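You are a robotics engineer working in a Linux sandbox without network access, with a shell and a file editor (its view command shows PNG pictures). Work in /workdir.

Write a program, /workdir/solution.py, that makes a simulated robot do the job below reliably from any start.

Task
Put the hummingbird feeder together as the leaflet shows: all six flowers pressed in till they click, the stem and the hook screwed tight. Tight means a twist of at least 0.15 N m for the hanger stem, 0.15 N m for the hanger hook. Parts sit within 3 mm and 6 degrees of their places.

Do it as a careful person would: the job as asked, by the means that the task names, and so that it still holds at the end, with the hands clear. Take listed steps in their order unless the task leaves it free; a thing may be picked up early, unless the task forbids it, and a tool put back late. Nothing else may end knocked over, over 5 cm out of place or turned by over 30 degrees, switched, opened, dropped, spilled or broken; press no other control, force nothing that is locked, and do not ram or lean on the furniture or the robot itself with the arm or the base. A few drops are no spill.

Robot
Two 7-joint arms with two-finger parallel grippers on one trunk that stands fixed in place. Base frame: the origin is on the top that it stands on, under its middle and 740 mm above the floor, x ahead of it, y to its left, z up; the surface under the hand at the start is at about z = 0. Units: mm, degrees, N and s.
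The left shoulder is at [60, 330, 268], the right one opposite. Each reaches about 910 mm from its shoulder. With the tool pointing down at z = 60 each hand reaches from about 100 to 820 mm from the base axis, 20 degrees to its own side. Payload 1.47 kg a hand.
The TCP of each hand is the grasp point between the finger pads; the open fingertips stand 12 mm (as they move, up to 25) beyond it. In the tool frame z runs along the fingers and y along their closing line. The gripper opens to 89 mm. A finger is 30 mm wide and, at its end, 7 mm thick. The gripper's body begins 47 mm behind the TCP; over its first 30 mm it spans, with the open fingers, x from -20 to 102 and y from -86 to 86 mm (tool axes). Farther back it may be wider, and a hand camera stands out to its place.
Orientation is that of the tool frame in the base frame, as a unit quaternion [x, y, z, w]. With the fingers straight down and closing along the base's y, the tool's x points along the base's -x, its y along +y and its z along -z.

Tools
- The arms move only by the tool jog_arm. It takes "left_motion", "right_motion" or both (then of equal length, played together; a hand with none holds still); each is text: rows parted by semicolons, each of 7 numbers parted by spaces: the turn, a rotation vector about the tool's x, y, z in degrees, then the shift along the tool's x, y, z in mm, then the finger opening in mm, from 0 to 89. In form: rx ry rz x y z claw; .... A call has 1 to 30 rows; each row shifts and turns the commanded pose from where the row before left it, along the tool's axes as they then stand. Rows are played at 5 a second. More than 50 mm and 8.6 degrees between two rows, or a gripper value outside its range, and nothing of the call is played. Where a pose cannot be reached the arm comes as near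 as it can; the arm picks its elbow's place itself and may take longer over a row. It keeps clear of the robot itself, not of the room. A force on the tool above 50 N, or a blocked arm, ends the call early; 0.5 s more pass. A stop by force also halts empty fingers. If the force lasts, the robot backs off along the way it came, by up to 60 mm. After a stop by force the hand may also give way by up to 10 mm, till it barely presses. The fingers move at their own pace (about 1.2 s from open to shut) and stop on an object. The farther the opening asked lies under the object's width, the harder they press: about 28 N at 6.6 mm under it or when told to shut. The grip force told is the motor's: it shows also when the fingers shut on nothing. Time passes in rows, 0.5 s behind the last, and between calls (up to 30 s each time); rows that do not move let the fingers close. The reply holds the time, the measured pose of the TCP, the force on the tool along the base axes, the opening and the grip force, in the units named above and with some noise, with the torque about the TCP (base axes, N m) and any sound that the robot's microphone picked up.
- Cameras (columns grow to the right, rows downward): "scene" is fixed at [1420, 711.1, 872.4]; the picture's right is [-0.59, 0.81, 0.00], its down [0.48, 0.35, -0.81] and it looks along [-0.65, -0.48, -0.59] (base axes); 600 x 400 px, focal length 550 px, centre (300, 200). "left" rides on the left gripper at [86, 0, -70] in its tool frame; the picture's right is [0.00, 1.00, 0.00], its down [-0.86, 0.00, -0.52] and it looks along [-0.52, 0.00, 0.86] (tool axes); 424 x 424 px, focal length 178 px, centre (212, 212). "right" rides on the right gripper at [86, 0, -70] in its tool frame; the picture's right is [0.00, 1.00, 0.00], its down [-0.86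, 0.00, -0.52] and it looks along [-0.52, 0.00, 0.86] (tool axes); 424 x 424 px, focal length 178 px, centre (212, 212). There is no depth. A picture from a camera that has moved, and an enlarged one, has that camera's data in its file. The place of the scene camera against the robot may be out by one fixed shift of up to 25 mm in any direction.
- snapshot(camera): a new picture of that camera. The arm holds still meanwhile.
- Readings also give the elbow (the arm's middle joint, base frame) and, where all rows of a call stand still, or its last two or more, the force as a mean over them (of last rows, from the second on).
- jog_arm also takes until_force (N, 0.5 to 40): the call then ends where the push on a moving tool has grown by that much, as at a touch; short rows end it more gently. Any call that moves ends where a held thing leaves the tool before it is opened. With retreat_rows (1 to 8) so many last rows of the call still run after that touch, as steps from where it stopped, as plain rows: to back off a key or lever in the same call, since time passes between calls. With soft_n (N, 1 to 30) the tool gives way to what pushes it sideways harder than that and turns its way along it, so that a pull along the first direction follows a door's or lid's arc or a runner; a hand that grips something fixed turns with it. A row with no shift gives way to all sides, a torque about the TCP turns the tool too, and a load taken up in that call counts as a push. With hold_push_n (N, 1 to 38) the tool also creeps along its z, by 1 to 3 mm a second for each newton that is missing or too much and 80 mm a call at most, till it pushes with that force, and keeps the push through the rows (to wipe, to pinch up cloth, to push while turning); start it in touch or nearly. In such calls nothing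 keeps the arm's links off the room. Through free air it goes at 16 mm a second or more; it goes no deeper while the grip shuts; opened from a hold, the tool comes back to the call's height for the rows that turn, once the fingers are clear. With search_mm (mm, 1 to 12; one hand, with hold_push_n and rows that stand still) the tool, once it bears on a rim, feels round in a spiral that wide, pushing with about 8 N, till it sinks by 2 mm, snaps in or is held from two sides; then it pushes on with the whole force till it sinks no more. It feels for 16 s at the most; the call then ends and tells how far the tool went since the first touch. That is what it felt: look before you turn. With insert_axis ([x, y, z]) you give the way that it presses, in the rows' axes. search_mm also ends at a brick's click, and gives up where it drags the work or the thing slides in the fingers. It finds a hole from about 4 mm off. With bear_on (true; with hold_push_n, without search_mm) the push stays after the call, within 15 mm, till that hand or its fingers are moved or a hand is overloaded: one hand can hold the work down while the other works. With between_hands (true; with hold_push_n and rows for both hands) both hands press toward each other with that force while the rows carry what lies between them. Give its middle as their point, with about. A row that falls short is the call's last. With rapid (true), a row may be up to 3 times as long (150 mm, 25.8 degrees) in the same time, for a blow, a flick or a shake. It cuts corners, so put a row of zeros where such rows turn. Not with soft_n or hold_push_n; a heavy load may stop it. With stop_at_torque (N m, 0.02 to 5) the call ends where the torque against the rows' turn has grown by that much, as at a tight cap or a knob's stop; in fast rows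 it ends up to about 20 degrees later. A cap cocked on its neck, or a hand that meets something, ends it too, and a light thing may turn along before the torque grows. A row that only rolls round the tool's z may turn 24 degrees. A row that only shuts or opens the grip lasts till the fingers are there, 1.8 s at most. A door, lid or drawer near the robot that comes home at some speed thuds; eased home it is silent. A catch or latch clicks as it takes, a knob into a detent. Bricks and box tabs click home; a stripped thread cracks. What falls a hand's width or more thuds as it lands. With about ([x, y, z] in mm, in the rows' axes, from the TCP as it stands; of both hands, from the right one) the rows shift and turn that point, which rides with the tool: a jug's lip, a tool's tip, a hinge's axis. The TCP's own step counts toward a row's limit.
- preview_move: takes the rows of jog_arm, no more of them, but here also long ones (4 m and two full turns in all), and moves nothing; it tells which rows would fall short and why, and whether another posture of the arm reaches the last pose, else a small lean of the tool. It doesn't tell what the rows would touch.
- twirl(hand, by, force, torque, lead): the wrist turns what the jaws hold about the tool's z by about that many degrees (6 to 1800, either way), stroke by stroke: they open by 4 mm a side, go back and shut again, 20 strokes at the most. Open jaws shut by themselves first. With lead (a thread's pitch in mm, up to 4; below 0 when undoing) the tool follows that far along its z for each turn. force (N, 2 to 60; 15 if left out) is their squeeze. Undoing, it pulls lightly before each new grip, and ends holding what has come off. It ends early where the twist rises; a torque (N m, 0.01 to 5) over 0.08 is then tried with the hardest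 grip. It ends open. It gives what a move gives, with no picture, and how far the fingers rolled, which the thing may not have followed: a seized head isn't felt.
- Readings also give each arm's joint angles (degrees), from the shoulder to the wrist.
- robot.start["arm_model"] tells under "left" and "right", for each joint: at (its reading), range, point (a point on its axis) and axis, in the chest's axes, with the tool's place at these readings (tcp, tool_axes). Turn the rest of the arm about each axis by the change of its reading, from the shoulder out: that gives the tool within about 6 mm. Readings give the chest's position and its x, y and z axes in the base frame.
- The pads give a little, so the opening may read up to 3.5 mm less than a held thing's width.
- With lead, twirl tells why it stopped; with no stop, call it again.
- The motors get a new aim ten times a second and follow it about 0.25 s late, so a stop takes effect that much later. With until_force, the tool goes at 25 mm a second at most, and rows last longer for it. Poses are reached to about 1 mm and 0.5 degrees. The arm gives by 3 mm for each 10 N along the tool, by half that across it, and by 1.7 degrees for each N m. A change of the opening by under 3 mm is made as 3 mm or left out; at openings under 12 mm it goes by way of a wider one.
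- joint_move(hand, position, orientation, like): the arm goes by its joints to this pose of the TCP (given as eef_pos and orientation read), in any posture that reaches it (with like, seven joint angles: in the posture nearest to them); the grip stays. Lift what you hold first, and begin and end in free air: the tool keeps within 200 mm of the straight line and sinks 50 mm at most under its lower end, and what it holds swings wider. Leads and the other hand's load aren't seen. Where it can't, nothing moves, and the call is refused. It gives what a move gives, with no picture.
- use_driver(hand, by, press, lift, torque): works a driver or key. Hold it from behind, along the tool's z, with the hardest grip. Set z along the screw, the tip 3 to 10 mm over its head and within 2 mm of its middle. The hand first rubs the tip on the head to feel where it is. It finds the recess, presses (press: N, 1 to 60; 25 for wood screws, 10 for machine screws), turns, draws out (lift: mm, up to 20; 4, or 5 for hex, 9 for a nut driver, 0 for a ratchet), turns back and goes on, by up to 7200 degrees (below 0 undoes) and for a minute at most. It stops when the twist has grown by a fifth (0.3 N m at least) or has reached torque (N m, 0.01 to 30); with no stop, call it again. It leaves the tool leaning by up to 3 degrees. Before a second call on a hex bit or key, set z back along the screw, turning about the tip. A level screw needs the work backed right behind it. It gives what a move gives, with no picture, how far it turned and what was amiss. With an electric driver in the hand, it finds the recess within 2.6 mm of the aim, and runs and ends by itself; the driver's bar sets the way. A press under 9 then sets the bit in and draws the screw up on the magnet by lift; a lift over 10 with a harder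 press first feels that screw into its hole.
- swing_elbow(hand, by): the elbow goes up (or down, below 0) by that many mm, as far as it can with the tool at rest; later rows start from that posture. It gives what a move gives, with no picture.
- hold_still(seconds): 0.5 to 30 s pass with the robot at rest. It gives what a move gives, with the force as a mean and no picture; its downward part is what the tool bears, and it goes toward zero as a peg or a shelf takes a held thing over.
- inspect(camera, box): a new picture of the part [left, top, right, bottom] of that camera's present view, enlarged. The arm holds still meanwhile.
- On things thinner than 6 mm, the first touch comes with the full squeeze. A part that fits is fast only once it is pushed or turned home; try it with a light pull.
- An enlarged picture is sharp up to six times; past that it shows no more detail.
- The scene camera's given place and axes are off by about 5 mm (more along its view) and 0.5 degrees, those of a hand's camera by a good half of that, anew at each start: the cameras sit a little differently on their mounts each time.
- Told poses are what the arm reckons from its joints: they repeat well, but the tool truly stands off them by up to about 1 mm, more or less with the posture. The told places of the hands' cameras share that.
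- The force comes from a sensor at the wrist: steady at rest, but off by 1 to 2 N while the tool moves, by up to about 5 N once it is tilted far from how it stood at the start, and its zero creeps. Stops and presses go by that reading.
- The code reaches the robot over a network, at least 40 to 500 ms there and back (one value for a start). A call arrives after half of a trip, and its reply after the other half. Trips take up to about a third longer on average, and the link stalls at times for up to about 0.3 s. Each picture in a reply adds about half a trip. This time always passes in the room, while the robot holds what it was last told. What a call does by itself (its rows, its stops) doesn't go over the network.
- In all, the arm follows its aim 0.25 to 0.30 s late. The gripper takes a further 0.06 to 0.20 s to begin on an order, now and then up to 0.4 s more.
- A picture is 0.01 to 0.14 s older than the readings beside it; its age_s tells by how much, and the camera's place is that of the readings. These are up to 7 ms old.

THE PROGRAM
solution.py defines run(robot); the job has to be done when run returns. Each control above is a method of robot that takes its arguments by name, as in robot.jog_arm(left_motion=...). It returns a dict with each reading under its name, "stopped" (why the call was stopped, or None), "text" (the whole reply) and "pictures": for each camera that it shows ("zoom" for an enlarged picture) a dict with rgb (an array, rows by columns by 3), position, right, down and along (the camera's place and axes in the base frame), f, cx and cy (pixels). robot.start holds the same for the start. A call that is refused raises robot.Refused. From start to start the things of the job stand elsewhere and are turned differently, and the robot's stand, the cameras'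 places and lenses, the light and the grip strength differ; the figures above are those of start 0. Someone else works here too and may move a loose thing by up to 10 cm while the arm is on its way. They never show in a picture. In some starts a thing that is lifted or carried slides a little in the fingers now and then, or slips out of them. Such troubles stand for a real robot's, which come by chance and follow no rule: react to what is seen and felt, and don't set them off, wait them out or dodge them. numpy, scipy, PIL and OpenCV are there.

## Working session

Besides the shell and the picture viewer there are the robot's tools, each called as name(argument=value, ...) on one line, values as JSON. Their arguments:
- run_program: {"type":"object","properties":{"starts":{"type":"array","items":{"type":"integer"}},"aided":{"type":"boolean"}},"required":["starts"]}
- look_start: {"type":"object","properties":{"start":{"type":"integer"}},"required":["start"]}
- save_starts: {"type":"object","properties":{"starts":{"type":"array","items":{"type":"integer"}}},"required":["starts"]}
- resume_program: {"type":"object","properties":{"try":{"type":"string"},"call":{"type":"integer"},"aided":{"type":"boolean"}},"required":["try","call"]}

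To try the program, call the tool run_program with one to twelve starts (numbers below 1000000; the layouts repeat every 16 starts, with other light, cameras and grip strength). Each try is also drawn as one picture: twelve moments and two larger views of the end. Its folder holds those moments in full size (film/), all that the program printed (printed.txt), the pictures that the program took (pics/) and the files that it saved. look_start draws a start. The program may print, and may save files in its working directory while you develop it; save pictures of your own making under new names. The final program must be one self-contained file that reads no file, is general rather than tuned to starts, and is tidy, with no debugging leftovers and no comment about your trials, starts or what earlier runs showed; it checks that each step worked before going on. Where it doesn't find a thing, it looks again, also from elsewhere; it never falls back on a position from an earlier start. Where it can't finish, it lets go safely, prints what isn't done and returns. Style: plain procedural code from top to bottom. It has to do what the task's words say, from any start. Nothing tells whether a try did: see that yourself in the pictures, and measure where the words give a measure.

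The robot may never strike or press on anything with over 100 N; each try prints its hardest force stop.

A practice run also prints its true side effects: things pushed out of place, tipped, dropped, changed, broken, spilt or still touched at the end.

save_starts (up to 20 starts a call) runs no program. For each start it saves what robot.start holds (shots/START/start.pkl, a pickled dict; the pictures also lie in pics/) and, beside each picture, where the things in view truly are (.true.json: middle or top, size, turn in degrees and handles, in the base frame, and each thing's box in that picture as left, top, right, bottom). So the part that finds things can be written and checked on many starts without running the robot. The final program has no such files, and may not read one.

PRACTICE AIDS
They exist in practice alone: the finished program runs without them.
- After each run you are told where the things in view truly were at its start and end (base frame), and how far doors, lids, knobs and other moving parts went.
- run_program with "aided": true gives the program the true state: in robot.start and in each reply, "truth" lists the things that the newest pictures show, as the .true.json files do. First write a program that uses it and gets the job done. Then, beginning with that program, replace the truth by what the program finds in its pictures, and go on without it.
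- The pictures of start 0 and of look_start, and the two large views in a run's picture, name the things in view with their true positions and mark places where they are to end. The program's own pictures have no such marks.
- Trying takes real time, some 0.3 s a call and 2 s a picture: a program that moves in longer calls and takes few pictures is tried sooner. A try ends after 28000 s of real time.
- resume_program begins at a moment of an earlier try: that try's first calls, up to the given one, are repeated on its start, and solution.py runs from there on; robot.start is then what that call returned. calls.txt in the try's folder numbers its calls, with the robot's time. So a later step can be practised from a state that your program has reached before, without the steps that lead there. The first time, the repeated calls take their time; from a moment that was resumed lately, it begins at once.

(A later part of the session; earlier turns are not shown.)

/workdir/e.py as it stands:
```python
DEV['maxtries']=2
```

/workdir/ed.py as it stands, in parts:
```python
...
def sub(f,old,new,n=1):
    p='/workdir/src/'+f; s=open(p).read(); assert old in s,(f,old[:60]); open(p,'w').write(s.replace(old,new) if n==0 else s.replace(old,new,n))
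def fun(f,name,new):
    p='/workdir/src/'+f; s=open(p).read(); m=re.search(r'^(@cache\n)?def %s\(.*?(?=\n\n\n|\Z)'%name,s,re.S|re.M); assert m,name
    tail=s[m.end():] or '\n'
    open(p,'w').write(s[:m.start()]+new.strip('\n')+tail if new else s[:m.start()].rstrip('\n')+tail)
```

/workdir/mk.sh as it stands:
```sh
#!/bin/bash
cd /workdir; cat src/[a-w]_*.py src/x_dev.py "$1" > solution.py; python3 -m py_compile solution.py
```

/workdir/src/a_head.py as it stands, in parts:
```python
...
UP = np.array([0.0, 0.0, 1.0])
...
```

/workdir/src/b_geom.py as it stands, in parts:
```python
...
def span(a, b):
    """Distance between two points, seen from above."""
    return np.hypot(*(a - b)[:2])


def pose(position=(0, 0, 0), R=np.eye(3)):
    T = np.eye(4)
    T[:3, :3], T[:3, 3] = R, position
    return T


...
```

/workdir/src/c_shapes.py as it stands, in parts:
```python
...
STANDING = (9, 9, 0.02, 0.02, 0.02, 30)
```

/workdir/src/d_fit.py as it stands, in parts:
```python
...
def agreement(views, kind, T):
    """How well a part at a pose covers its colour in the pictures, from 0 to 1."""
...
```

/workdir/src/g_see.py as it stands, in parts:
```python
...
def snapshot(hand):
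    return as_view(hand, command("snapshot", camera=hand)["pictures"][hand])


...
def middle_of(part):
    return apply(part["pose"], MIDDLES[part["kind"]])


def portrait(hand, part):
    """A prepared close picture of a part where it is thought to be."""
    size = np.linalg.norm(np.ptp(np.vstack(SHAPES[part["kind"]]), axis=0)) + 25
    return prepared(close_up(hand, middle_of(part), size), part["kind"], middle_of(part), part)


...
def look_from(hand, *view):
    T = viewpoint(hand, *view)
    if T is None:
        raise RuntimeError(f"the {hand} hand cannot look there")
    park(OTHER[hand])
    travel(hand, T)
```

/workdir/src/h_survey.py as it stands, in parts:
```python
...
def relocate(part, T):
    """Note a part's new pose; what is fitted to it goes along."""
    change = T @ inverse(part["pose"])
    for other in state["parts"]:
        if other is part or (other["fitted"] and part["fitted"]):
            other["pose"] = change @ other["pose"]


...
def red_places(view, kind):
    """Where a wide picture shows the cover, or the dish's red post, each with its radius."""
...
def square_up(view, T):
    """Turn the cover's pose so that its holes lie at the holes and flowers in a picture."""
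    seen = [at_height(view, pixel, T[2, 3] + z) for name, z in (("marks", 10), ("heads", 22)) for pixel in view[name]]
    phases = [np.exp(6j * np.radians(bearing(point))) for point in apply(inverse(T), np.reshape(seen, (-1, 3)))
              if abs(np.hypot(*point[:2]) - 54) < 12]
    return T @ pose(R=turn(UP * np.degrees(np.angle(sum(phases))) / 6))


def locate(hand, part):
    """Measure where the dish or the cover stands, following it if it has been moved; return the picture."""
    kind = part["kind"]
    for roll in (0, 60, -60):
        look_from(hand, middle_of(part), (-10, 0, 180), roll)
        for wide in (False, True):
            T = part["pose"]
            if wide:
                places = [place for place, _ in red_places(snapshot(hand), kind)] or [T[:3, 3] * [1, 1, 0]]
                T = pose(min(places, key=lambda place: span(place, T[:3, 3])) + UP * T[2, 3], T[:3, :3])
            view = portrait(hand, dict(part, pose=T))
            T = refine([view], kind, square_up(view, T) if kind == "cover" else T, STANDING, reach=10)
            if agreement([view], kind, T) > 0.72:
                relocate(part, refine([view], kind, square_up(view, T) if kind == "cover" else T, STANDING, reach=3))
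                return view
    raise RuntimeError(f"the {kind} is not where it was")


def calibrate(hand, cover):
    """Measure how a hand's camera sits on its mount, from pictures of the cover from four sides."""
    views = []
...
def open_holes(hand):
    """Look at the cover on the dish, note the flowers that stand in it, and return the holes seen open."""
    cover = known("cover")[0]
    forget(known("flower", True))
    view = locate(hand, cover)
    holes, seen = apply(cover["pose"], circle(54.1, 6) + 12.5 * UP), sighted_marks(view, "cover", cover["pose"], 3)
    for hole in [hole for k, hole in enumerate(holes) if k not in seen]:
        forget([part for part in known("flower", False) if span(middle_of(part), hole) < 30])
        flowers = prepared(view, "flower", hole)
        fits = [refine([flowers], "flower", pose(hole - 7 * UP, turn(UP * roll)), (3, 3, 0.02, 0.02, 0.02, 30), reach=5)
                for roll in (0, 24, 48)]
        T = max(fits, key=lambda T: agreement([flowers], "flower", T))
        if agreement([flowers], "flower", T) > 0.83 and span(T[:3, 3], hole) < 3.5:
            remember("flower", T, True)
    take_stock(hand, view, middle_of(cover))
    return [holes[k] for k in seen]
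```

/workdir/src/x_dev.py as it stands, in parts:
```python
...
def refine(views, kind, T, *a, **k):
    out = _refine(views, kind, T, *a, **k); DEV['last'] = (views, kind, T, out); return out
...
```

```bash
cd /workdir; cat src/i_plan.py src/j_handle.py
```

```text
# ---------------------------------------------------------------- choosing how to hold a part
# A grasp is the tool's pose in the part's frame, the width gripped, a cost, and a name for its family:
# the grasps of a family differ only by a turn about the part's axis.

@cache
def grasps(kind):
    found = []
    for (height, width, dislike), tilt, aside, (deep, shallowness) in product(
            GRIPS[kind], range(-168, 181, 12), (0, -8, 8), ((3, 3), (6, 1), (11, 0), (16, 0.2))):
        for heading in range(0, 360, 15):
            R = aim(heading, tilt)
            G = pose(height * UP - R @ [aside, 0, finger_reach(width) - deep], R)
            found.append((G, width, dislike + shallowness + abs(aside) / 4, (height, tilt, aside, deep)))
    return found


def final_grasps(kind):
    """The grasps with which a part can be put on the feeder: from straight above if it is screwed or heavy."""
    height = GRIPS[kind][0][0]
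    if kind in SCREWED:
        return [grasp for grasp in grasps(kind) if grasp[3] == (height, 0, 0, 16)]
    if kind == "cover":
        return [grasp for grasp in grasps(kind) if grasp[3] == (height, 0, 0, 6)]
    return [grasp for grasp in grasps(kind) if grasp[3][0] == height and -12 <= grasp[3][1] <= 60]


def rough_grasps(part):
    """Grasps from above on any two opposite spots of a part, good only for taking it out of a tight place."""
    points = apply(part["pose"], np.vstack(SHAPES[part["kind"]]))
    found = []
    for heading in range(0, 360, 10):
        R = turn(UP * heading)
        local = points @ R
        for x, z in product(local[:, 0].mean() + np.arange(-24, 25, 4), np.arange(points[:, 2].min() + 1.5, points[:, 2].max() - 4, 1.5)):
            between = local[abs(local[:, 0] - x) < 15]
            gripped = between[between[:, 2] > z]
            if len(gripped) < 20 or not 15 < np.ptp(gripped[:, 1]) < 70 or np.ptp(between[:, 1]) > np.ptp(gripped[:, 1]) + 1:
                continue
            low, high = gripped[:, 1].min(), gripped[:, 1].max()
            a, b = gripped[gripped[:, 1] < low + 0.5], gripped[gripped[:, 1] > high - 0.5]
            skew = np.linalg.norm(a[:, None, ::2] - b[:, ::2], axis=2).min() / (high - low)
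            edge, deep = max(abs(side[:, 0] - x).min() for side in (a, b)), min(side[:, 2].max() for side in (a, b)) - z
            if skew < 0.3 and edge < 12:
                width = round(high - low)
                T = pose(R @ [x, (low + high) / 2, z + finger_reach(width)], aim(heading))
                found.append((inverse(part["pose"]) @ T, width, 12 * skew + edge / 4 + 1.5 * max(0, 4 - deep), None))
    return found


def fits_hand(kind, grasp):
    """Whether the fingers close on the place meant, with the rest of the part out of their way."""
    G, width = grasp[:2]
    return distances(np.vstack(SHAPES[kind]), hand_blocks(G, width)).min() > -1.4


def tightness(T, opening, blocks):
    """A cost that grows as the hand at a pose comes close to things; infinite if it would touch them."""
    gap = distances(apply(T, hand_points(opening)), blocks).min()
    return 1.5 * max(0, 5 - gap) if gap > 1 else np.inf


def near(blocks, point, radius=220):
    return [one for one in blocks if distances([point], [one])[0] < radius]


def best_grasp(hand, part, choices, further_cost):
    """The best of some grasps with which a hand can take a part where it lies; None if there is none."""
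    kind, P = part["kind"], part["pose"]
    if span(P[:3, 3], shoulder(hand)) > 880:
        return None
    blocks = obstacles(part) + [floor(apply(P, np.vstack(SHAPES[kind]))[:, 2].min())]
    close = near(blocks, middle_of(part))
    leans = [angle(P[:3, :3] @ G[:3, 2], -UP) for G, *_ in choices]
    queue = sorted((grasp[2] + lean / 15, k, False) for k, (grasp, lean) in enumerate(zip(choices, leans)) if lean < 50)
    while queue:
        cost, k, rated = heapq.heappop(queue)
        T = P @ choices[k][0]
        if rated:
            if workable(hand, T, blocks) and workable(hand, backed(T, 45), blocks):
                return choices[k]
            continue
        cost += tightness(T, choices[k][1] + 7, close) + abs(wrap(heading_of(T) - bearing(T[:3, 3] - shoulder(hand)))) / 120
        cost += sum(6 for failed in state["failed grasps"]
                    if span(failed[:3, 3], T[:3, 3]) < 25 and abs(failed[:3, 1] @ T[:3, 1]) > 0.9)
        if cost < np.inf and fits_hand(kind, choices[k]):
            cost += further_cost(choices[k])
            if cost < np.inf:
                heapq.heappush(queue, (cost, k, True))
    return None


def peeking(T, kind):
    """The pose, behind and above a placing pose, from which the camera sees past the held part."""
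    back = 0 if kind == "cover" else 35 + BOUNDS[kind][0][0]
    return shifted(T, turn(UP * heading_of(T)) @ [-back, 0, 40])


def placing(hand, kind, held, width, target, roll=0):
    """The cost and the tool pose of setting a held part at a pose, turned about the vertical as suits best."""
    blocks = obstacles()
    close = near(blocks, target[:3, 3])
    options = []
    for yaw in range(0, 360, 15):
        T = pose(target[:3, 3], turn(UP * yaw) @ target[:3, :3]) @ inverse(held)
        if np.linalg.norm(T[:3, 3] - 247 * T[:3, 2] - shoulder(hand)) < 725:
            away = wrap(heading_of(T) - bearing(T[:3, 3] - shoulder(hand)) - roll)
            options.append((abs(away) / 60 + tightness(T, width + 6, close), yaw, T))
    for cost, _, T in sorted(options):
        if cost < np.inf and workable(hand, T, blocks) and workable(hand, peeking(T, kind), blocks):
            return cost, T
    return np.inf, None


def meeting(giver, kind, given, width, takings):
    """A grasp for the other hand, and a pose of the part in the air at which both arms can hold it."""
    taker, blocks, giving = OTHER[giver], obstacles(), hand_blocks(given, width + 8)
    feeder = known("dish")[0]["pose"][:3, 3]
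    places = [np.array([x, y, 230.0]) for x, y in product((540, 620), (40, 130, 220)) if span(feeder, np.array([x, y, 0])) > 140]
    options = []
    for grasp in takings:
        gap = min(distances(apply(backed(grasp[0], by), hand_points(grasp[1] + 12)), giving).min() for by in (0, 20))
        if gap > 5 and fits_hand(kind, grasp):
            for place, heading, tilt in product(places, range(0, 360, 30), (0, 30)):
                M = pose(place, aim(heading, tilt)) @ inverse(grasp[0])
                strain = [angle((M @ G)[:3, 2], aim(bearing(place - shoulder(hand)), 45)[:, 2])
                          for hand, G in ((giver, given), (taker, grasp[0]))]
                if max(strain) < 75:
                    options.append((sum(strain) / 20 + grasp[2] + max(0, 12 - gap), len(options), grasp, M))
    for _, _, grasp, M in sorted(options)[:40]:
        if all(workable(hand, T, blocks) for hand, T in ((giver, M @ given), (giver, backed(M @ given, 60)),
                                                         (taker, M @ grasp[0]), (taker, backed(M @ grasp[0], 55)))):
            return grasp, M
    return None


def free_places(kind):
    """Places on the peg board where a part can be set down, those within reach of both arms first."""
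    board, blocks = state["fixtures"]["board"], obstacles()
    places = apply(board, list(product(range(-135, -5, 20), range(-110, 111, 20), [32])))
    room = distances(places, [one for one in blocks if one[1][0] < 160])
    scores = np.minimum(room, 60 if kind in ("flower", "hook") else 75) + np.minimum(distances(places, [leaflet_face()]), 130) / 4
    scores -= np.linalg.norm(places - shoulder("right"), axis=1) / 15
    return [places[k] - 22 * UP for k in np.argsort(-scores)[:8] if room[k] > 25]


# ---------------------------------------------------------------- taking and carrying parts

def holds(hand):
    """Whether the fingers still stand on the part that they took."""
    held = state["held"][hand]
    return held is not None and read(hand, "grip_width") > max(held["width"] - 6, 1.0)


def grip(hand, kind, T, grasp):
    """Bring the open fingers round a part and close them on it."""
    G, width = grasp[:2]
    goal = T @ G
    move(hand, backed(goal, (goal[:3, 3] - state["aimed"][hand][:3, 3]) @ goal[:3, 2] - 3))
    bumped = glide(hand, goal, 5, until_force=5) and np.linalg.norm(tool(hand)[:3, 3] - goal[:3, 3]) > 2.5
    if bumped or not max(width - 6, 1.0) < set_claw(hand, width - 11) < width + 4:
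        state["failed grasps"].append(goal)
        set_claw(hand, width + 7)
        move(hand, backed(state["aimed"][hand], 45))
        raise RuntimeError(f"the {hand} hand did not get hold of the {kind}")
    held = inverse(tool(hand)) @ T
    held[1, 3] = inverse(G)[1, 3]
    state["held"][hand] = {"kind": kind, "pose": held, "width": width, "rest": T}


def pick(hand, part, grasp):
    """Go to a part, see that it is still there, and lift it."""
    kind = part["kind"]
    park(OTHER[hand])
    set_claw(hand, grasp[1] + 7)
    travel(hand, backed(part["pose"] @ grasp[0], 45))
    view = portrait(hand, part)
    T = refine([view], kind, part["pose"], (2, 2, 0.2, 0.5, 0.5, 3), reach=3)
    if kind != "cover":
        forget([part])
    if agreement([view], kind, T) < 0.65 * USUAL_AGREEMENT.get(kind, 0.8):
        raise RuntimeError(f"the {kind} is no longer where it was")
    grip(hand, kind, T, grasp)
    forget([part])
    move(hand, shifted(state["aimed"][hand], 30 * UP), 10)


def let_go(hand, away=45 * UP):
    """Open the fingers a little, and draw the hand off."""
    set_claw(hand, state["held"][hand]["width"] + 6)
    state["held"][hand] = None
    move(hand, shifted(state["aimed"][hand], away), 15)


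def set_down(hand, places):
    """Put a held part down on the first of some places that will do, lying as it lay."""
    held = state["held"][hand]
    kind, rest = held["kind"], pose(R=held["rest"][:3, :3])
    for place in places:
        target = shifted(rest, place - UP * apply(rest, np.vstack(SHAPES[kind]))[:, 2].min())
        T = placing(hand, kind, held["pose"], held["width"], shifted(target, 6 * UP))[1]
        if T is not None:
            travel(hand, shifted(T, 15 * UP))
            slide(hand, -26 * UP, 4, until_force=3)
            if kind == "cover":
                remember(kind, tool(hand) @ held["pose"])
            return let_go(hand)
    raise RuntimeError(f"there is no room to put the {kind} down")


def measure_held(hand, other_eyes=()):
    """See how the held part really sits in the fingers."""
    if not holds(hand):
        raise RuntimeError(f"the {state['held'][hand]['kind']} has slipped out of the {hand} hand")
    held, now = state["held"][hand], tool(hand)
    kind, T = held["kind"], now @ held["pose"]
    views = [portrait(eye, {"kind": kind, "pose": T}) for eye in (hand, *other_eyes)]
    across = unit(np.cross(now[:3, 1], T[:3, 2]))
    frame = np.column_stack([across, np.cross(T[:3, 2], across), T[:3, 2]])
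    snug = refine(views, kind, T, (0.6, 0.6, 0.3, 1, 1.5, 20), frame, reach=2.5)
    slid = refine(views, kind, T, (5, 0.6, 5, 1, 15, 20), frame, reach=8)
    T = slid if agreement(views, kind, slid) > agreement(views, kind, snug) + 0.04 else snug
    held["pose"] = inverse(now) @ T


def hand_over(giver, takings):
    """Pass the held part to the other hand, in the air."""
    taker, held = OTHER[giver], state["held"][giver]
    kind = held["kind"]
    measure_held(giver)
    plan = meeting(giver, kind, inverse(held["pose"]), held["width"], takings)
    if plan is None:
        raise RuntimeError(f"the {kind} cannot be handed over")
    grasp, M = plan
    set_claw(taker, grasp[1] + 12)
    travel(giver, M @ inverse(held["pose"]))
    travel(taker, backed(M @ grasp[0], 55))
    measure_held(giver)
    part = {"kind": kind, "pose": tool(giver) @ held["pose"]}
    T = refine([portrait(taker, part)], kind, part["pose"], (1.5, 1.5, 0.5, 1, 1, 3), reach=3)
    grip(taker, kind, T, grasp)
    state["held"][taker]["rest"] = upright(T)
    let_go(giver, -60 * tool(giver)[:3, 2])
    measure_held(taker, [giver])
    park(giver)


def fetch(parts, targets):
    """Get one of some parts into a hand that can put it at one of some poses; return the hand and that pose."""
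    kind = parts[0]["kind"]
    hands = ("right",) if kind in ("cover", *SCREWED) else HANDS
    finals, costs = final_grasps(kind), {}

    def placing_cost(hand, k, grasp):
        G, width, _, family = grasp
        if (hand, k, family) not in costs:
            costs[hand, k, family] = placing(hand, kind, inverse(G), width, targets[k])[0]
        return costs[hand, k, family]

    for hand, k, part in product(hands, range(len(targets)), parts):
        grasp = best_grasp(hand, part, finals, lambda grasp: placing_cost(hand, k, grasp))
        if grasp:
            pick(hand, part, grasp)
            return hand, targets[k]
    for hand, part in product(hands[::-1], parts if kind in SCREWED or parts[0]["pose"][2, 2] < 0 else []):
        takings = [grasp for grasp in finals if grasp[3][1:3] == (0, 0) and placing_cost(hand, 0, grasp) < np.inf]
        grasp = best_grasp(OTHER[hand], part, grasps(kind),
                           lambda grasp: 0 if meeting(OTHER[hand], kind, *grasp[:2], takings) else np.inf)
        if grasp:
            pick(OTHER[hand], part, grasp)
            hand_over(OTHER[hand], takings)
            return hand, targets[0]
    for hand, part in product(HANDS, parts):
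        grasp = best_grasp(hand, part, rough_grasps(part), lambda grasp: 0)
        if grasp:
            pick(hand, part, grasp)
            set_down(hand, free_places(kind))
            raise RuntimeError(f"the {kind} had to be taken out into the open first")
    raise RuntimeError(f"the {kind} cannot be gripped where it lies")


def over(hand, foot):
    """The tool pose nearest to the present one that holds the part upright with its foot at a point."""
    held = state["held"][hand]["pose"]
    return pose(foot, upright(state["aimed"][hand] @ held)[:3, :3]) @ inverse(held)


def present(hand, target, roll=0):
    """Carry the held part to where the camera sees both it and its place."""
    held = state["held"][hand]
    T = placing(hand, held["kind"], held["pose"], held["width"], target, roll)[1]
    if T is None:
        raise RuntimeError(f"the {held['kind']} cannot be brought to its place")
    travel(hand, shifted(peeking(T, held["kind"]), UP * 25 * (held["kind"] in ("cover", "moat"))))
    measure_held(hand)


def lower(hand, point, depth, force=3.0):
    """Lower the held part from just above a point until it touches; tell how deep below the point its foot came."""
    move(hand, over(hand, point + 3 * UP), 12)
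    slide(hand, -(depth + 3) * UP, 2.5 if depth < 12 else 5, until_force=force)
    if not holds(hand):
        raise RuntimeError(f"the {state['held'][hand]['kind']} has slipped out of the {hand} hand")
    return point[2] - (tool(hand) @ state["held"][hand]["pose"])[2, 3]


def feel_in(hand, point, depth, enough, force=3.0):
    """Lower the held part into or onto its place, trying round about if it lands on the rim."""
    for offset in [0 * UP, *circle(1.2, 4), *circle(2.4, 7, 45)]:
        if lower(hand, point + offset, depth, force) > enough:
            return
        slide(hand, UP * max(3, point[2] + 3 - (tool(hand) @ state["held"][hand]["pose"])[2, 3]))
    raise RuntimeError(f"the {state['held'][hand]['kind']} does not go into its place")


def find_stud(hand, top, skip=None):
    """Measure where the end of a threaded stud is."""
    view = prepared(close_up(hand, top, 50), "stud", top, skip)
    T = refine([view], "stud", pose(top), STANDING, reach=5)
    if agreement([view], "stud", T) < 0.5:
        raise RuntimeError("the stud is not to be seen in its place")
    return T[:3, 3]


# ---------------------------------------------------------------- screwing

def twist(hand, axis, by, step, push=0.0, feed=0.0, **options):
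    """Turn the tool clockwise about an upright line, pressed down by `push` and sinking by `feed` millimetres."""
    start = state["aimed"][hand]
    count = int(abs(by) / step) + 1
    poses = [start, shifted(start, -push * UP)]
    for share in np.arange(1, count + 1) / count:
        poses.append(pose(axis - (push + feed * share) * UP, turn(-UP * by * share)) @ shifted(start, -axis))
    steps = [inverse(a) @ b for a, b in zip(poses, poses[1:])]
    rows = [np.concatenate([turn_vector(T[:3, :3]) * ([0, 0, 1] if step > 8 else 1), T[:3, 3]]) for T in steps]
    return play(hand, rows, loaded=True, **options)


def borne(hand):
    """The upward force on the tool at rest."""
    command("hold_still", seconds=0.6)
    return read(hand, "force")[2]


def start_thread(hand, stud):
    """Set the held part on a stud and turn it until a light pull shows that the thread has caught."""
    for offset in [0 * UP, 0 * UP, *circle(1.3, 4), *circle(2.2, 4, 45)]:
        axis = stud + offset
        move(hand, over(hand, axis + 5 * UP), 12)
        twist(hand, axis, -150 - read(hand, "joint angles")[6], 8)
        free = borne(hand)
        lower(hand, axis, 6)
        twist(hand, axis, 300, 8, push=4, feed=0.8)
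        slide(hand, 8 * UP, 2, loaded=True)
        if borne(hand) < free - 1.0:
            slide(hand, -4 * UP, 2, loaded=True)
            return axis
    raise RuntimeError(f"the thread of the {state['held'][hand]['kind']} does not catch")


def grip_anew(hand, axis, kind):
    """Let go of a part on its thread, roll the hand back as far as it may go, and grip again."""
    width, now = GRIPS[kind][0][1], state["aimed"][hand]
    room = read(hand, "joint angles")[6] + 160
    set_claw(hand, 42 if kind == "hook" else width + 10)
    move(hand, pose([*axis[:2], now[2, 3]], aim(heading_of(now))))
    twist(hand, axis, -(room // 180 * 180 if kind == "hook" else room), 23)
    if not max(width - 6, 1.0) < set_claw(hand, 0) < width + 4:
        raise RuntimeError(f"the {kind} is no longer on its stud")


def tighten(hand, axis):
    """Bear down, so that the feeder stays put, and turn by small steps; tell whether a firm twist was held."""
    command("hold_still", seconds=0.6)
    slack, push = read(hand, "ft_torque")[2], 0
    for count in range(22):
        more = 13 if count == 0 else 5 if count == 12 else 0
        push += more
        twist(hand, axis, 3.5, 8, push=more)
        command("hold_still", seconds=0.5)
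        torque = read(hand, "ft_torque")[2] - slack
        if torque > FIRM_TWIST or (count > 6 and torque < 0.08):
            break
    slide(hand, push * UP, loaded=True)
    return torque > FIRM_TWIST


def screw_on(hand, stud):
    """Screw the held part onto a stud until it resists a twist well above the one asked."""
    kind, axis = state["held"][hand]["kind"], start_thread(hand, stud)
    state["held"][hand] = None
    for _ in range(22):
        grip_anew(hand, axis, kind)
        by = 160 - read(hand, "joint angles")[6]
        if not twist(hand, axis, by, 12, push=5, feed=by / 330, stop_at_torque=0.12):
            slide(hand, 5 * UP, loaded=True)
            continue
        if read(hand, "joint angles")[6] > 80:
            grip_anew(hand, axis, kind)
        if tighten(hand, axis):
            set_claw(hand, 42)
            return move(hand, shifted(tool(hand), 70 * UP))
    raise RuntimeError(f"the {kind} does not come tight")
```

```bash
cd /workdir; cat src/k_steps.py src/x_dev.py; cat ed.py off.py t12.py
```

```text
# ---------------------------------------------------------------- the steps of the leaflet

def on_feeder(height):
    """The point on the feeder's axis at a height above its foot."""
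    return known("cover")[0]["pose"][:3, 3] + UP * (height - COVER_FOOT)


def put_cover_on():
    cover, dish = known("cover")[0], known("dish")[0]
    locate("right", cover)
    if "right" not in state["calibrated"]:
        calibrate("right", cover)
    locate("right", dish)
    foot = dish["pose"][:3, 3]
    hand, target = fetch([cover], [pose(foot + COVER_FOOT * UP)])
    present(hand, target)
    feel_in(hand, foot + DISH_STUD * UP - 8 * UP, DISH_STUD - COVER_FOOT - 4, DISH_STUD - COVER_FOOT - 11, 4)
    find_stud(hand, foot + DISH_STUD * UP)
    remember("cover", upright(tool(hand) @ state["held"][hand]["pose"]), True)
    let_go(hand)


def set_flowers():
    if "left" not in state["calibrated"]:
        locate("left", known("cover")[0])
        calibrate("left", known("cover")[0])
    for _ in range(10):
        set_claw("left", 89)
        holes = open_holes("left")
        if len(known("flower", True)) == 6:
            return
        if not holes:
            raise RuntimeError("no hole of the cover is seen open")
        flowers = sorted(find("flower"), key=lambda part: span(middle_of(part), on_feeder(0)))
        holes.sort(key=lambda hole: -span(hole, shoulder("left")))
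        hand, target = fetch(flowers, [pose(hole - 6.5 * UP) for hole in holes])
        present(hand, target)
        hole = target[:3, 3] + 4.3 * UP
        view = prepared(close_up(hand, hole, 70), "cover", hole)
        seen = [at_height(view, pixel, hole[2]) for pixel in view["marks"]]
        seen = [place for place in seen if span(place, hole) < 8]
        if not seen:
            raise RuntimeError("the hole is not to be seen in its place")
        feel_in(hand, seen[0] + 2.2 * UP, 6, 3.5, 7)
        let_go(hand)
    raise RuntimeError("the flowers do not stay in their holes")


def press_flowers():
    set_claw("right", 89)
    open_holes("right")
    if len(known("flower", True)) < 6:
        set_flowers()
        open_holes("right")
    if len(known("flower", True)) < 6:
        raise RuntimeError("not all six flowers are seen in their holes")
    set_claw("right", 0)
    seated = on_feeder(PLATE_TOP + 14.5 + finger_reach(0))[2]
    heading = aim(bearing(on_feeder(0) - shoulder("right")))
    for count, flower in enumerate(known("flower", True)):
        above = pose([*flower["pose"][:2, 3], seated + 15], heading)
        (move if count else travel)("right", above)
        for force in (18, 28, 39):
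            slide("right", UP * (seated - 25 - state["aimed"]["right"][2, 3]), 3, until_force=force)
            if "snap" in state["reading"]["text"]:
                break
        height = tool("right")[2, 3]
        move("right", above)
        if abs(height - seated) > 3.5:
            raise RuntimeError("a flower does not go down into its hole")


def screw_stem_on():
    screw_part_on("stem", DISH_STUD, STEM_FOOT)


def put_moat_on():
    set_claw("left", 89)
    locate("left", known("cover")[0])
    hand, target = fetch(find("moat"), [pose(on_feeder(MOAT_FOOT))])
    present(hand, target)
    stem = known("stem", True)[0]
    T = refine([portrait(hand, stem)], "stem", stem["pose"], STANDING)
    top = apply(T, (STEM_STUD - STEM_FOOT) * UP)
    feel_in(hand, top, STEM_STUD - MOAT_FOOT + 3, STEM_STUD - MOAT_FOOT - 3)
    remember("moat", upright(tool(hand) @ state["held"][hand]["pose"]), True)
    let_go(hand)


def screw_hook_on():
    screw_part_on("hook", STEM_STUD, MOAT_FOOT + 30)


def screw_part_on(kind, stud_height, foot_height):
    set_claw("right", 89)
    locate("right", known("cover")[0])
    hand, target = fetch(find(kind), [pose(on_feeder(stud_height))])
    present(hand, target, 120)
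    screw_on(hand, find_stud(hand, on_feeder(stud_height), (known("stem", True) or [None])[0]))
    remember(kind, pose(on_feeder(foot_height)), True)


# ---------------------------------------------------------------- the job

def free_hands():
    """Put down whatever a hand still holds, and take both hands clear."""
    for hand in sorted(HANDS, key=holds):
        held = state["held"][hand]
        if holds(hand):
            back = held["rest"][:3, 3]
            set_down(hand, [back] if held["kind"] == "cover" else free_places(held["kind"]))
        state["held"][hand] = None
        park(hand)


def attempt(step, tries):
    """Try a step until it works, with free hands and a new look round after trouble."""
    for count in range(tries):
        try:
            if count:
                free_hands()
            if count % 2 == 0 and count:
                survey()
            step()
            return True
        except (RuntimeError, state["robot"].Refused) as trouble:
            print(f"Trouble: {trouble}.")
    return False


def begin(robot):
    start = robot.start
    state.update({"robot": robot, "reading": start, "chest": np.array(start["chest position"], float),
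                  "fixtures": {}, "parts": [], "failed grasps": [], "calibrated": set()})
    state["arms"] = {hand: {key: np.array(value, float) for key, value in start["arm_model"][hand].items()} for hand in HANDS}
    state["aimed"] = {hand: tool(hand) for hand in HANDS}
    state["claw"] = {hand: 89.0 for hand in HANDS}
    state["held"] = {hand: None for hand in HANDS}
    state["mount"] = {hand: np.zeros(6) for hand in HANDS}
    state["white"] = {hand: np.ones(3) for hand in HANDS}


STEPS = [(survey, 2, "find the parts"), (put_cover_on, 5, "put the cover on"), (set_flowers, 12, "set the flowers in their holes"),
         (press_flowers, 4, "press the flowers in"), (screw_stem_on, 6, "screw the stem tight"),
         (put_moat_on, 6, "put the moat on"), (screw_hook_on, 7, "screw the hook tight")]


def run(robot):
    begin(robot)
    undone = list(STEPS)
    while undone and attempt(*undone[0][:2]):
        undone.pop(0)
    attempt(free_hands, 2)
    print("Not done: " + ", ".join(text for _, _, text in undone) + "." if undone else "The feeder is put together.")

# ======== dev only
import pickle, os, traceback, time as _time
from PIL import Image
np.set_printoptions(precision=1, suppress=True, linewidth=220)
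DEV = dict(n=0, calls=0, truth={}, depth=0, pics=[], maxtries=None, views=[])
_print = print
def print(*a, **k):
    if DEV.get('quiet'): return
    with open('log.txt', 'a') as f: _print(*a, file=f)
    if str(a[0]).startswith(('Trouble', 'Not', 'The', 'undone')): _print(now_(), *a)
def pp(T): return '%s tilt %.1f' % (np.round(T[:3, 3], 1).tolist(), angle(T[:3, 2], UP))
def now_(): return '[c%d t%.0f]' % (DEV['calls'], state['reading']['time'])
_command = command
def command(name, **a):
    DEV['calls'] += 1
    r = _command(name, **a)
    if r.get('truth'): DEV['truth'] = r['truth']
    if r.get('stopped') and DEV.get('loud', True):
        h = 'left' if 'left_motion' in a or a.get('hand') == 'left' else 'right'
        print('     stop', now_(), r['stopped'][:22], 'torque' if 'torque' in r['stopped'] else 'force' if 'force on the tool changed' in r['stopped'] else r['stopped'][22:], tool(h)[:3, 3], 'F', r[h + '_force'], 'Tz', r[h + '_ft_torque'][2])
    if name == 'hold_still' and a['seconds'] == 0.5: print('      Tz', r['right_ft_torque'][2], 'Fz', r['right_force'][2], 'z %.1f' % tool('right')[2, 3], 'j7', r['right_joint angles'][6])
    if 'heard' in r.get('text', ''): print('     ', now_(), [l for l in r['text'].split('\n') if 'heard' in l])
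    return r
def truth_near(kind, p):
    c = [t for t in DEV['truth'] if kind in t['name']]
    if not c: return ''
    t = min(c, key=lambda t: np.linalg.norm(np.array(t['centre']) - p))
    return ' TRUE d=%s tilt %s' % (p - t['centre'], t['tilt'])
def overlay(v, kind, T):
    im = np.clip(v['rgb'], 0, 255).astype(np.uint8)
    if T is not None:
        for q in np.round(outline(v, SHAPES[kind], T)[1]).astype(int): im[q[1]-1:q[1]+1, q[0]-1:q[0]+1] = (0, 0, 255)
    for q in np.round(v.get('marks', [])).astype(int): im[max(q[1]-2,0):q[1]+2, max(q[0]-2,0):q[0]+2] = (0, 255, 255)
    return im
def keep(tag, views, kind, T, T0=None):
    DEV['n'] += 1
    Image.fromarray(np.hstack([overlay(v, kind, T) for v in views])).save('d%03d_%s.jpg' % (DEV['n'], tag), quality=88)
    with open('views.pkl', 'ab') as f:
        pickle.dump((DEV['n'], tag, kind, T0, T, [{k: (np.clip(x, 0, 255).round().astype(np.uint8) if k == 'rgb' else x) for k, x in v.items() if k not in ('tint', 'mask', 'hidden')} for v in views], [dict(p) for p in state['parts']], DEV['truth']), f)
_refine = refine
def refine(views, kind, T, *a, **k):
    out = _refine(views, kind, T, *a, **k); DEV['last'] = (views, kind, T, out); return out
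def traced(name, after=None):
    f = globals()[name]
    def g(*a, **k):
        DEV['last'] = None; t0 = _time.process_time()
        try: out = f(*a, **k)
        except RuntimeError as e:
            if DEV.get('last') and after and not getattr(e, 'kept', 0):
                v, kind, T0, T = DEV['last']; keep('FAIL_' + name, v, kind, T, T0); e.kept = 1
                print('  ', now_(), name, 'FAILED', 'd%03d' % DEV['n'], 'agree %.2f' % agreement(v, kind, T))
            raise
        text = after(out, *a) if after else ''
        if text is not None: print('  ', now_(), name, text, ('cpu %.0f' % (_time.process_time() - t0)) if _time.process_time() - t0 > 6 else '')
        return out
    globals()[name] = g
def fitted_(tag, T=None):
    if not DEV.get('last'): return 'nothing'
    v, kind, T0, T1 = DEV['last']; T = T1 if T is None else T; keep(tag + '_' + kind, v, kind, T, T0)
    return 'd%03d %s %s agree %.2f moved %s' % (DEV['n'], kind, pp(T), agreement(v, kind, T), T[:3, 3] - T0[:3, 3])
def _exam(out, hand, colour, point):
    p = state['parts'][-1]
    if DEV.get('last') and p is not DEV.get('lastpart') and not p['fitted'] and span(middle_of(p), point) < 70:
        DEV['lastpart'] = p; v = DEV['last'][0]; keep('exam_' + p['kind'], v, p['kind'], p['pose'])
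        return 'd%03d %s %s agree %.2f' % (DEV['n'], p['kind'], pp(p['pose']), agreement(v, p['kind'], p['pose'])) + truth_near(p['kind'], middle_of(p))
    if DEV.get('last'): keep('exam_none', DEV['last'][0], 'flower', None)
    return 'NOTHING at %s d%03d' % (point, DEV['n'])
def _held(out, hand, *a):
    h = state['held'][hand]; T = tool(hand) @ h['pose']; v, kind, T0, _ = DEV['last']; keep('held_' + kind, v, kind, T, T0)
    return 'd%03d %s agree %.2f shift(tool) %s axis change %.1f w %.1f' % (DEV['n'], kind, agreement(v, kind, T), tool(hand)[:3, :3].T @ (T[:3, 3] - T0[:3, 3]), angle(T[:3, 2], T0[:3, 2]), read(hand, 'grip_width')) + truth_near(kind, apply(T, MIDDLES[kind]))
def _stock(hand, view, centre, f=take_stock):
    keep('stock', [view], 'flower', None); return f(hand, view, centre)
take_stock = _stock
traced('survey', lambda out: str({k: (T[:2, 3].tolist(), round(bearing(T[:3, 0]))) for k, T in state['fixtures'].items()}) + str([(p['kind'], p['pose'][:2, 3].round().tolist()) for p in state['parts']]))
traced('locate', lambda out, h, p: h + ' ' + fitted_('locate') + truth_near(p['kind'], middle_of(p)))
traced('calibrate', lambda out, h, p: '%s %s ' % (h, np.round(state['mount'][h], 2).tolist()) + fitted_('cal'))
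traced('examine', _exam)
traced('measure_held', _held)
traced('pick', lambda out, h, p, g: '%s %s w %.1f hd %.0f tl %.0f ' % (h, g[3], read(h, 'grip_width'), heading_of(tool(h)), angle(tool(h)[:3, 2], -UP)) + fitted_('pick'))
traced('find_stud', lambda out, *a: fitted_('stud'))
traced('lower', lambda out, h, p, *a: '%s depth %.1f hd %.0f tl %.0f' % (p, out, heading_of(tool(h)), angle(tool(h)[:3, 2], -UP)))
traced('borne', lambda out, h: '%.2f z %.1f j7 %.0f' % (out, tool(h)[2, 3], read(h, 'joint angles')[6]))
traced('twist', lambda out, h, ax, by, *a: None if by < 5 else 'by %.0f z %.1f j7 %.0f F %s T %s w %.1f' % (by, tool(h)[2, 3], read(h, 'joint angles')[6], read(h, 'force'), state['reading'][h + '_ft_torque'], read(h, 'grip_width')))
traced('open_holes', lambda out, h: 'open %d filled %s' % (len(out), len(known('flower', True))))
traced('hand_over'); traced('set_down'); traced('tighten', lambda out, *a: str(out))
_attempt = attempt
def attempt(step, tries):
    print('==', now_(), step.__name__)
    with open('state_%s.pkl' % step.__name__, 'wb') as f: pickle.dump((DEV['calls'], {k: v for k, v in state.items() if k != 'robot'}, state['robot'].start['pictures']), f)
    return _attempt(step, min(tries, DEV['maxtries'] or tries))
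def resume_at(robot, folder, name):
    calls, st, pictures = pickle.load(open('/workdir/runs/%s/state_%s.pkl' % (folder, name), 'rb'))
    state.update(st, robot=robot); robot.start = dict(robot.start, pictures=pictures); DEV['calls'] = calls
    undone = STEPS[[s[0].__name__ for s in STEPS].index(name):]
    while undone and attempt(*undone[0][:2]): undone.pop(0)
    attempt(free_hands, 2); print('undone', [s[2] for s in undone])
import re
def sub(f,old,new,n=1):
    p='/workdir/src/'+f; s=open(p).read(); assert old in s,(f,old[:60]); open(p,'w').write(s.replace(old,new) if n==0 else s.replace(old,new,n))
def fun(f,name,new):
    p='/workdir/src/'+f; s=open(p).read(); m=re.search(r'^(@cache\n)?def %s\(.*?(?=\n\n\n|\Z)'%name,s,re.S|re.M); assert m,name
    tail=s[m.end():] or '\n'
    open(p,'w').write(s[:m.start()]+new.strip('\n')+tail if new else s[:m.start()].rstrip('\n')+tail)
import glob,pickle,time,sys,json
for f in sorted(glob.glob('/workdir/src/[a-x]_*.py')): exec(compile(open(f).read(),f,'exec'))
def load(run):
    log,truth=pickle.load(open(f'/workdir/runs/{run}/log.pkl','rb'))
    return {t:dict(v,rgb=v['rgb'].astype(np.float32),truth=x) for t,v,x in log},truth
def tile(ims,cols,name='v/a.png',size=None):
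    ims=[np.clip(i,0,255).astype(np.uint8) for i in ims]
    ims=[np.dstack([i]*3) if i.ndim==2 else i for i in ims]
    if size: ims=[cv2.resize(i,(size,size*i.shape[0]//i.shape[1]),interpolation=cv2.INTER_AREA) for i in ims]
    h=max(i.shape[0] for i in ims); w=max(i.shape[1] for i in ims); rows=-(-len(ims)//cols)
    out=np.zeros((rows*h,cols*w,3),np.uint8)
    for k,i in enumerate(ims): out[k//cols*h:k//cols*h+i.shape[0],k%cols*w:k%cols*w+i.shape[1]]=i
    Image.fromarray(out).save('/workdir/'+name)
RUNS=sorted(p.split('/')[-2] for p in glob.glob('/workdir/runs/01[89]_*/log.pkl'))
def prep(r):
    L,T=load(r); state.update(white={h:np.ones(3) for h in HANDS},score={},fixtures={},mount={h:np.zeros(6) for h in HANDS})
    balance(L['A']); balance(L['C'])
    for v in L.values(): v['rgb']=(v['rgb']/state['white'][v['hand']]).astype(np.float32)
    try:
        state['mount']['left']=pickle.load(open('/workdir/v/mounts.pkl','rb'))[0][r].copy()
        for v in L.values(): mounted(v)
    except Exception: pass
    return L,T
def draw(v,kind,T):
    im=v['rgb'].copy()
    for q in np.round(outline(v,SHAPES[kind],T)[1]).astype(int): im[q[1]-1:q[1]+1,q[0]-1:q[0]+1]=(0,0,255)
    for q in np.round(v.get('marks',[])).astype(int): im[q[1]-2:q[1]+2,q[0]-2:q[0]+2]=(0,255,255)
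    return im
_print0=_print; print=_print; DEV['quiet']=True
def recs(run):
    f=open(f'/workdir/runs/{run}/views.pkl','rb'); out={}
    while True:
        try: n,tag,kind,T0,T,vs,parts,truth=pickle.load(f)
        except EOFError: return out
        out[n]=dict(tag=tag,kind=kind,T0=T0,T=T,views=[dict(v,rgb=v['rgb'].astype(np.float32)) for v in vs],parts=parts,truth=truth)
exec(open('/workdir/off.py').read())
ims=[]
for run,ns in(('020_start8',(50,58,60,67)),('020_start12',(41,47,54))):
    R=recs(run)
    for n in ns:
        r=R[n]; state['parts']=[]; T=pose(r['T'][:3,3]+[2,2,0]); v=prepared(r['views'][0],'cover',T[:3,3])
        T=refine([v],'cover',square_up(v,T),STANDING,reach=10); T=refine([v],'cover',square_up(v,T),STANDING,reach=3); out=[]
        im=draw(v,'cover',T); im[v['hidden']>0]*=.7
        for hole in apply(T,circle(54.1,6)+12.5*UP):
            fl=prepared(v,'flower',hole); F=max([refine([fl],'flower',pose(hole-7*UP,turn(UP*roll)),(3,3,.02,.02,.02,30),reach=5) for roll in(0,24,48)],key=lambda F:agreement([fl],'flower',F))
            out.append('%.2f/%.1f'%(agreement([fl],'flower',F),span(F[:3,3],hole)))
        print(n,'%.2f'%agreement([v],'cover',T),len(v['marks']),len(v['heads']),out); ims.append(im)
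tile(ims,4)
```

```bash
cd /workdir; python3 t12.py
```

```text
50 0.98 1 6 ['0.86/1.3', '0.83/1.7', '0.84/0.9', '0.84/1.0', '0.86/0.8', '0.87/1.0']
58 0.98 2 6 ['0.86/1.0', '0.85/1.2', '0.86/0.6', '0.84/0.7', '0.86/1.1', '0.86/1.2']
60 0.98 3 6 ['0.86/5.1', '0.84/5.2', '0.84/4.6', '0.85/4.5', '0.86/4.7', '0.87/4.9']
67 0.92 2 6 ['0.90/0.8', '0.86/1.1', '0.82/1.0', '0.86/1.2', '0.91/1.1', '0.92/1.0']
41 0.98 5 5 ['0.87/0.5', '0.86/0.2', '0.00/0.0', '0.00/0.0', '0.86/0.5', '0.86/0.3']
47 0.98 3 7 ['0.87/0.3', '0.87/0.2', '0.88/0.2', '0.00/0.0', '0.86/0.7', '0.87/0.3']
54 0.98 6 5 ['0.87/0.4', '0.86/0.2', '0.00/0.0', '0.00/0.0', '0.86/0.6', '0.87/0.3']
```

View /workdir/v/a.png

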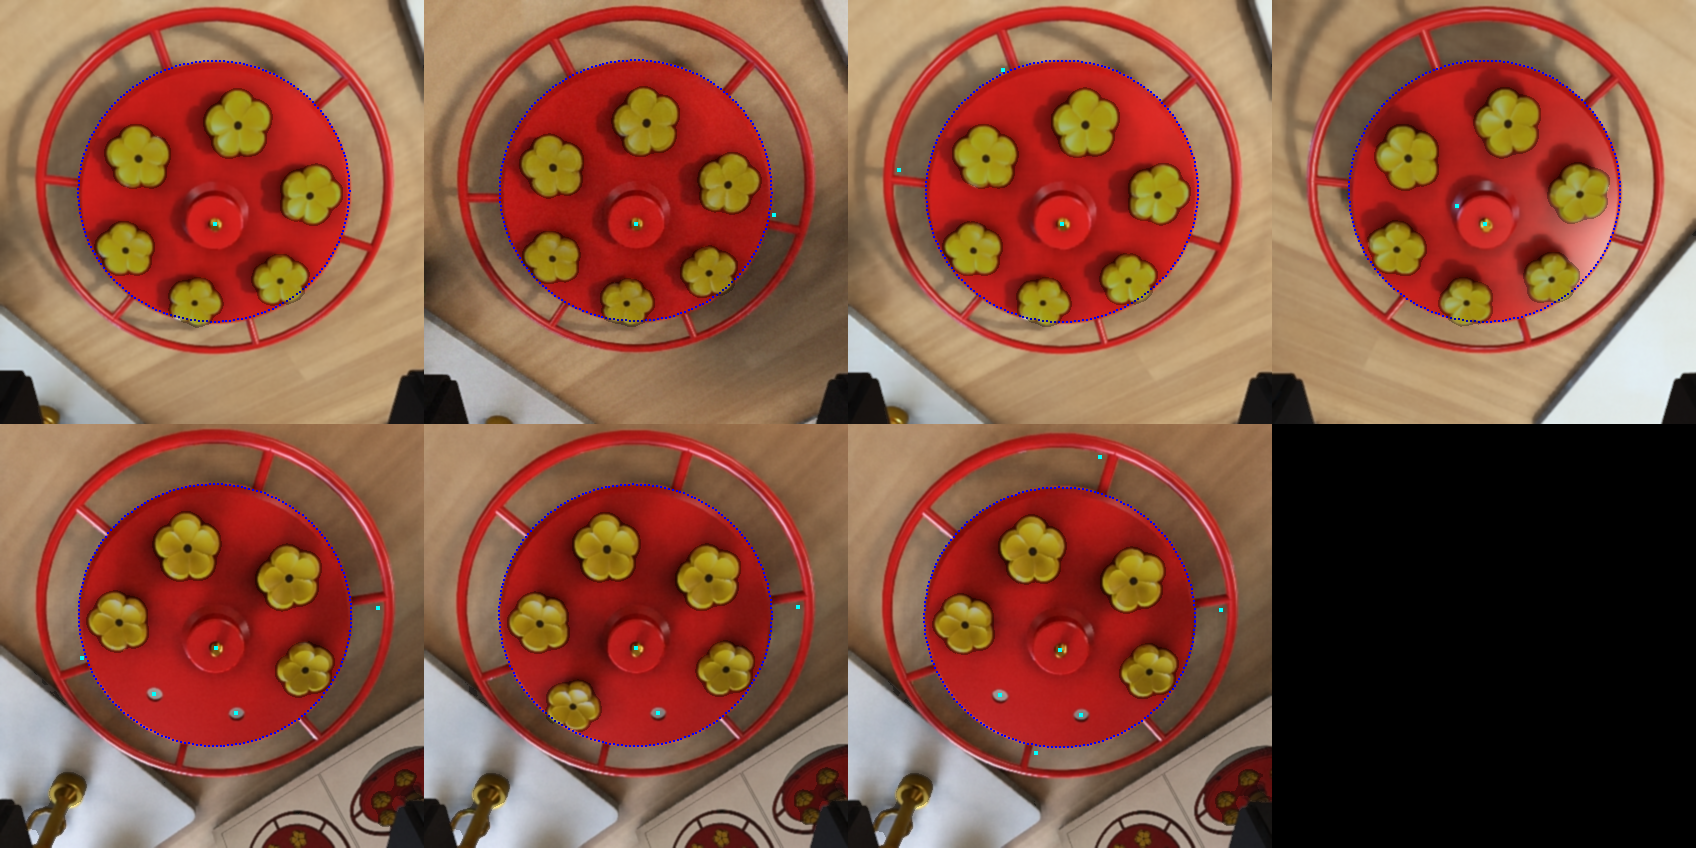

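```bash
cd /workdir; python3 - <<'E'
from ed import *
fun('h_survey.py','locate','''
def locate(hand, part):
    """Measure where the dish or the cover stands, following it if it has been moved; return the picture."""
    kind = part["kind"]
    for roll in (0, 60, -60):
        look_from(hand, middle_of(part), (-10, 0, 180), roll)
        for wide in (False, True):
            T = part["pose"]
            if wide:
                places = [place for place, _ in red_places(snapshot(hand), kind)] or [T[:3, 3] * [1, 1, 0]]
                T = pose(min(places, key=lambda place: span(place, T[:3, 3])) + UP * T[2, 3], T[:3, :3])
            view = portrait(hand, dict(part, pose=T))
            for reach in (10, 3):
                T = refine([view], kind, T, STANDING, reach=reach)
                T = square_up(view, T) if kind == "cover" else T
            if agreement([view], kind, T) > 0.72:
                relocate(part, T)
                return view
    raise RuntimeError(f"the {kind} is not where it was")
''')
sub('h_survey.py','agreement([flowers], "flower", T) > 0.83','agreement([flowers], "flower", T) > 0.72')
E
echo "DEV['maxtries']=4" > e.py; ./mk.sh e.py; echo ok
```

```text
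ok
```

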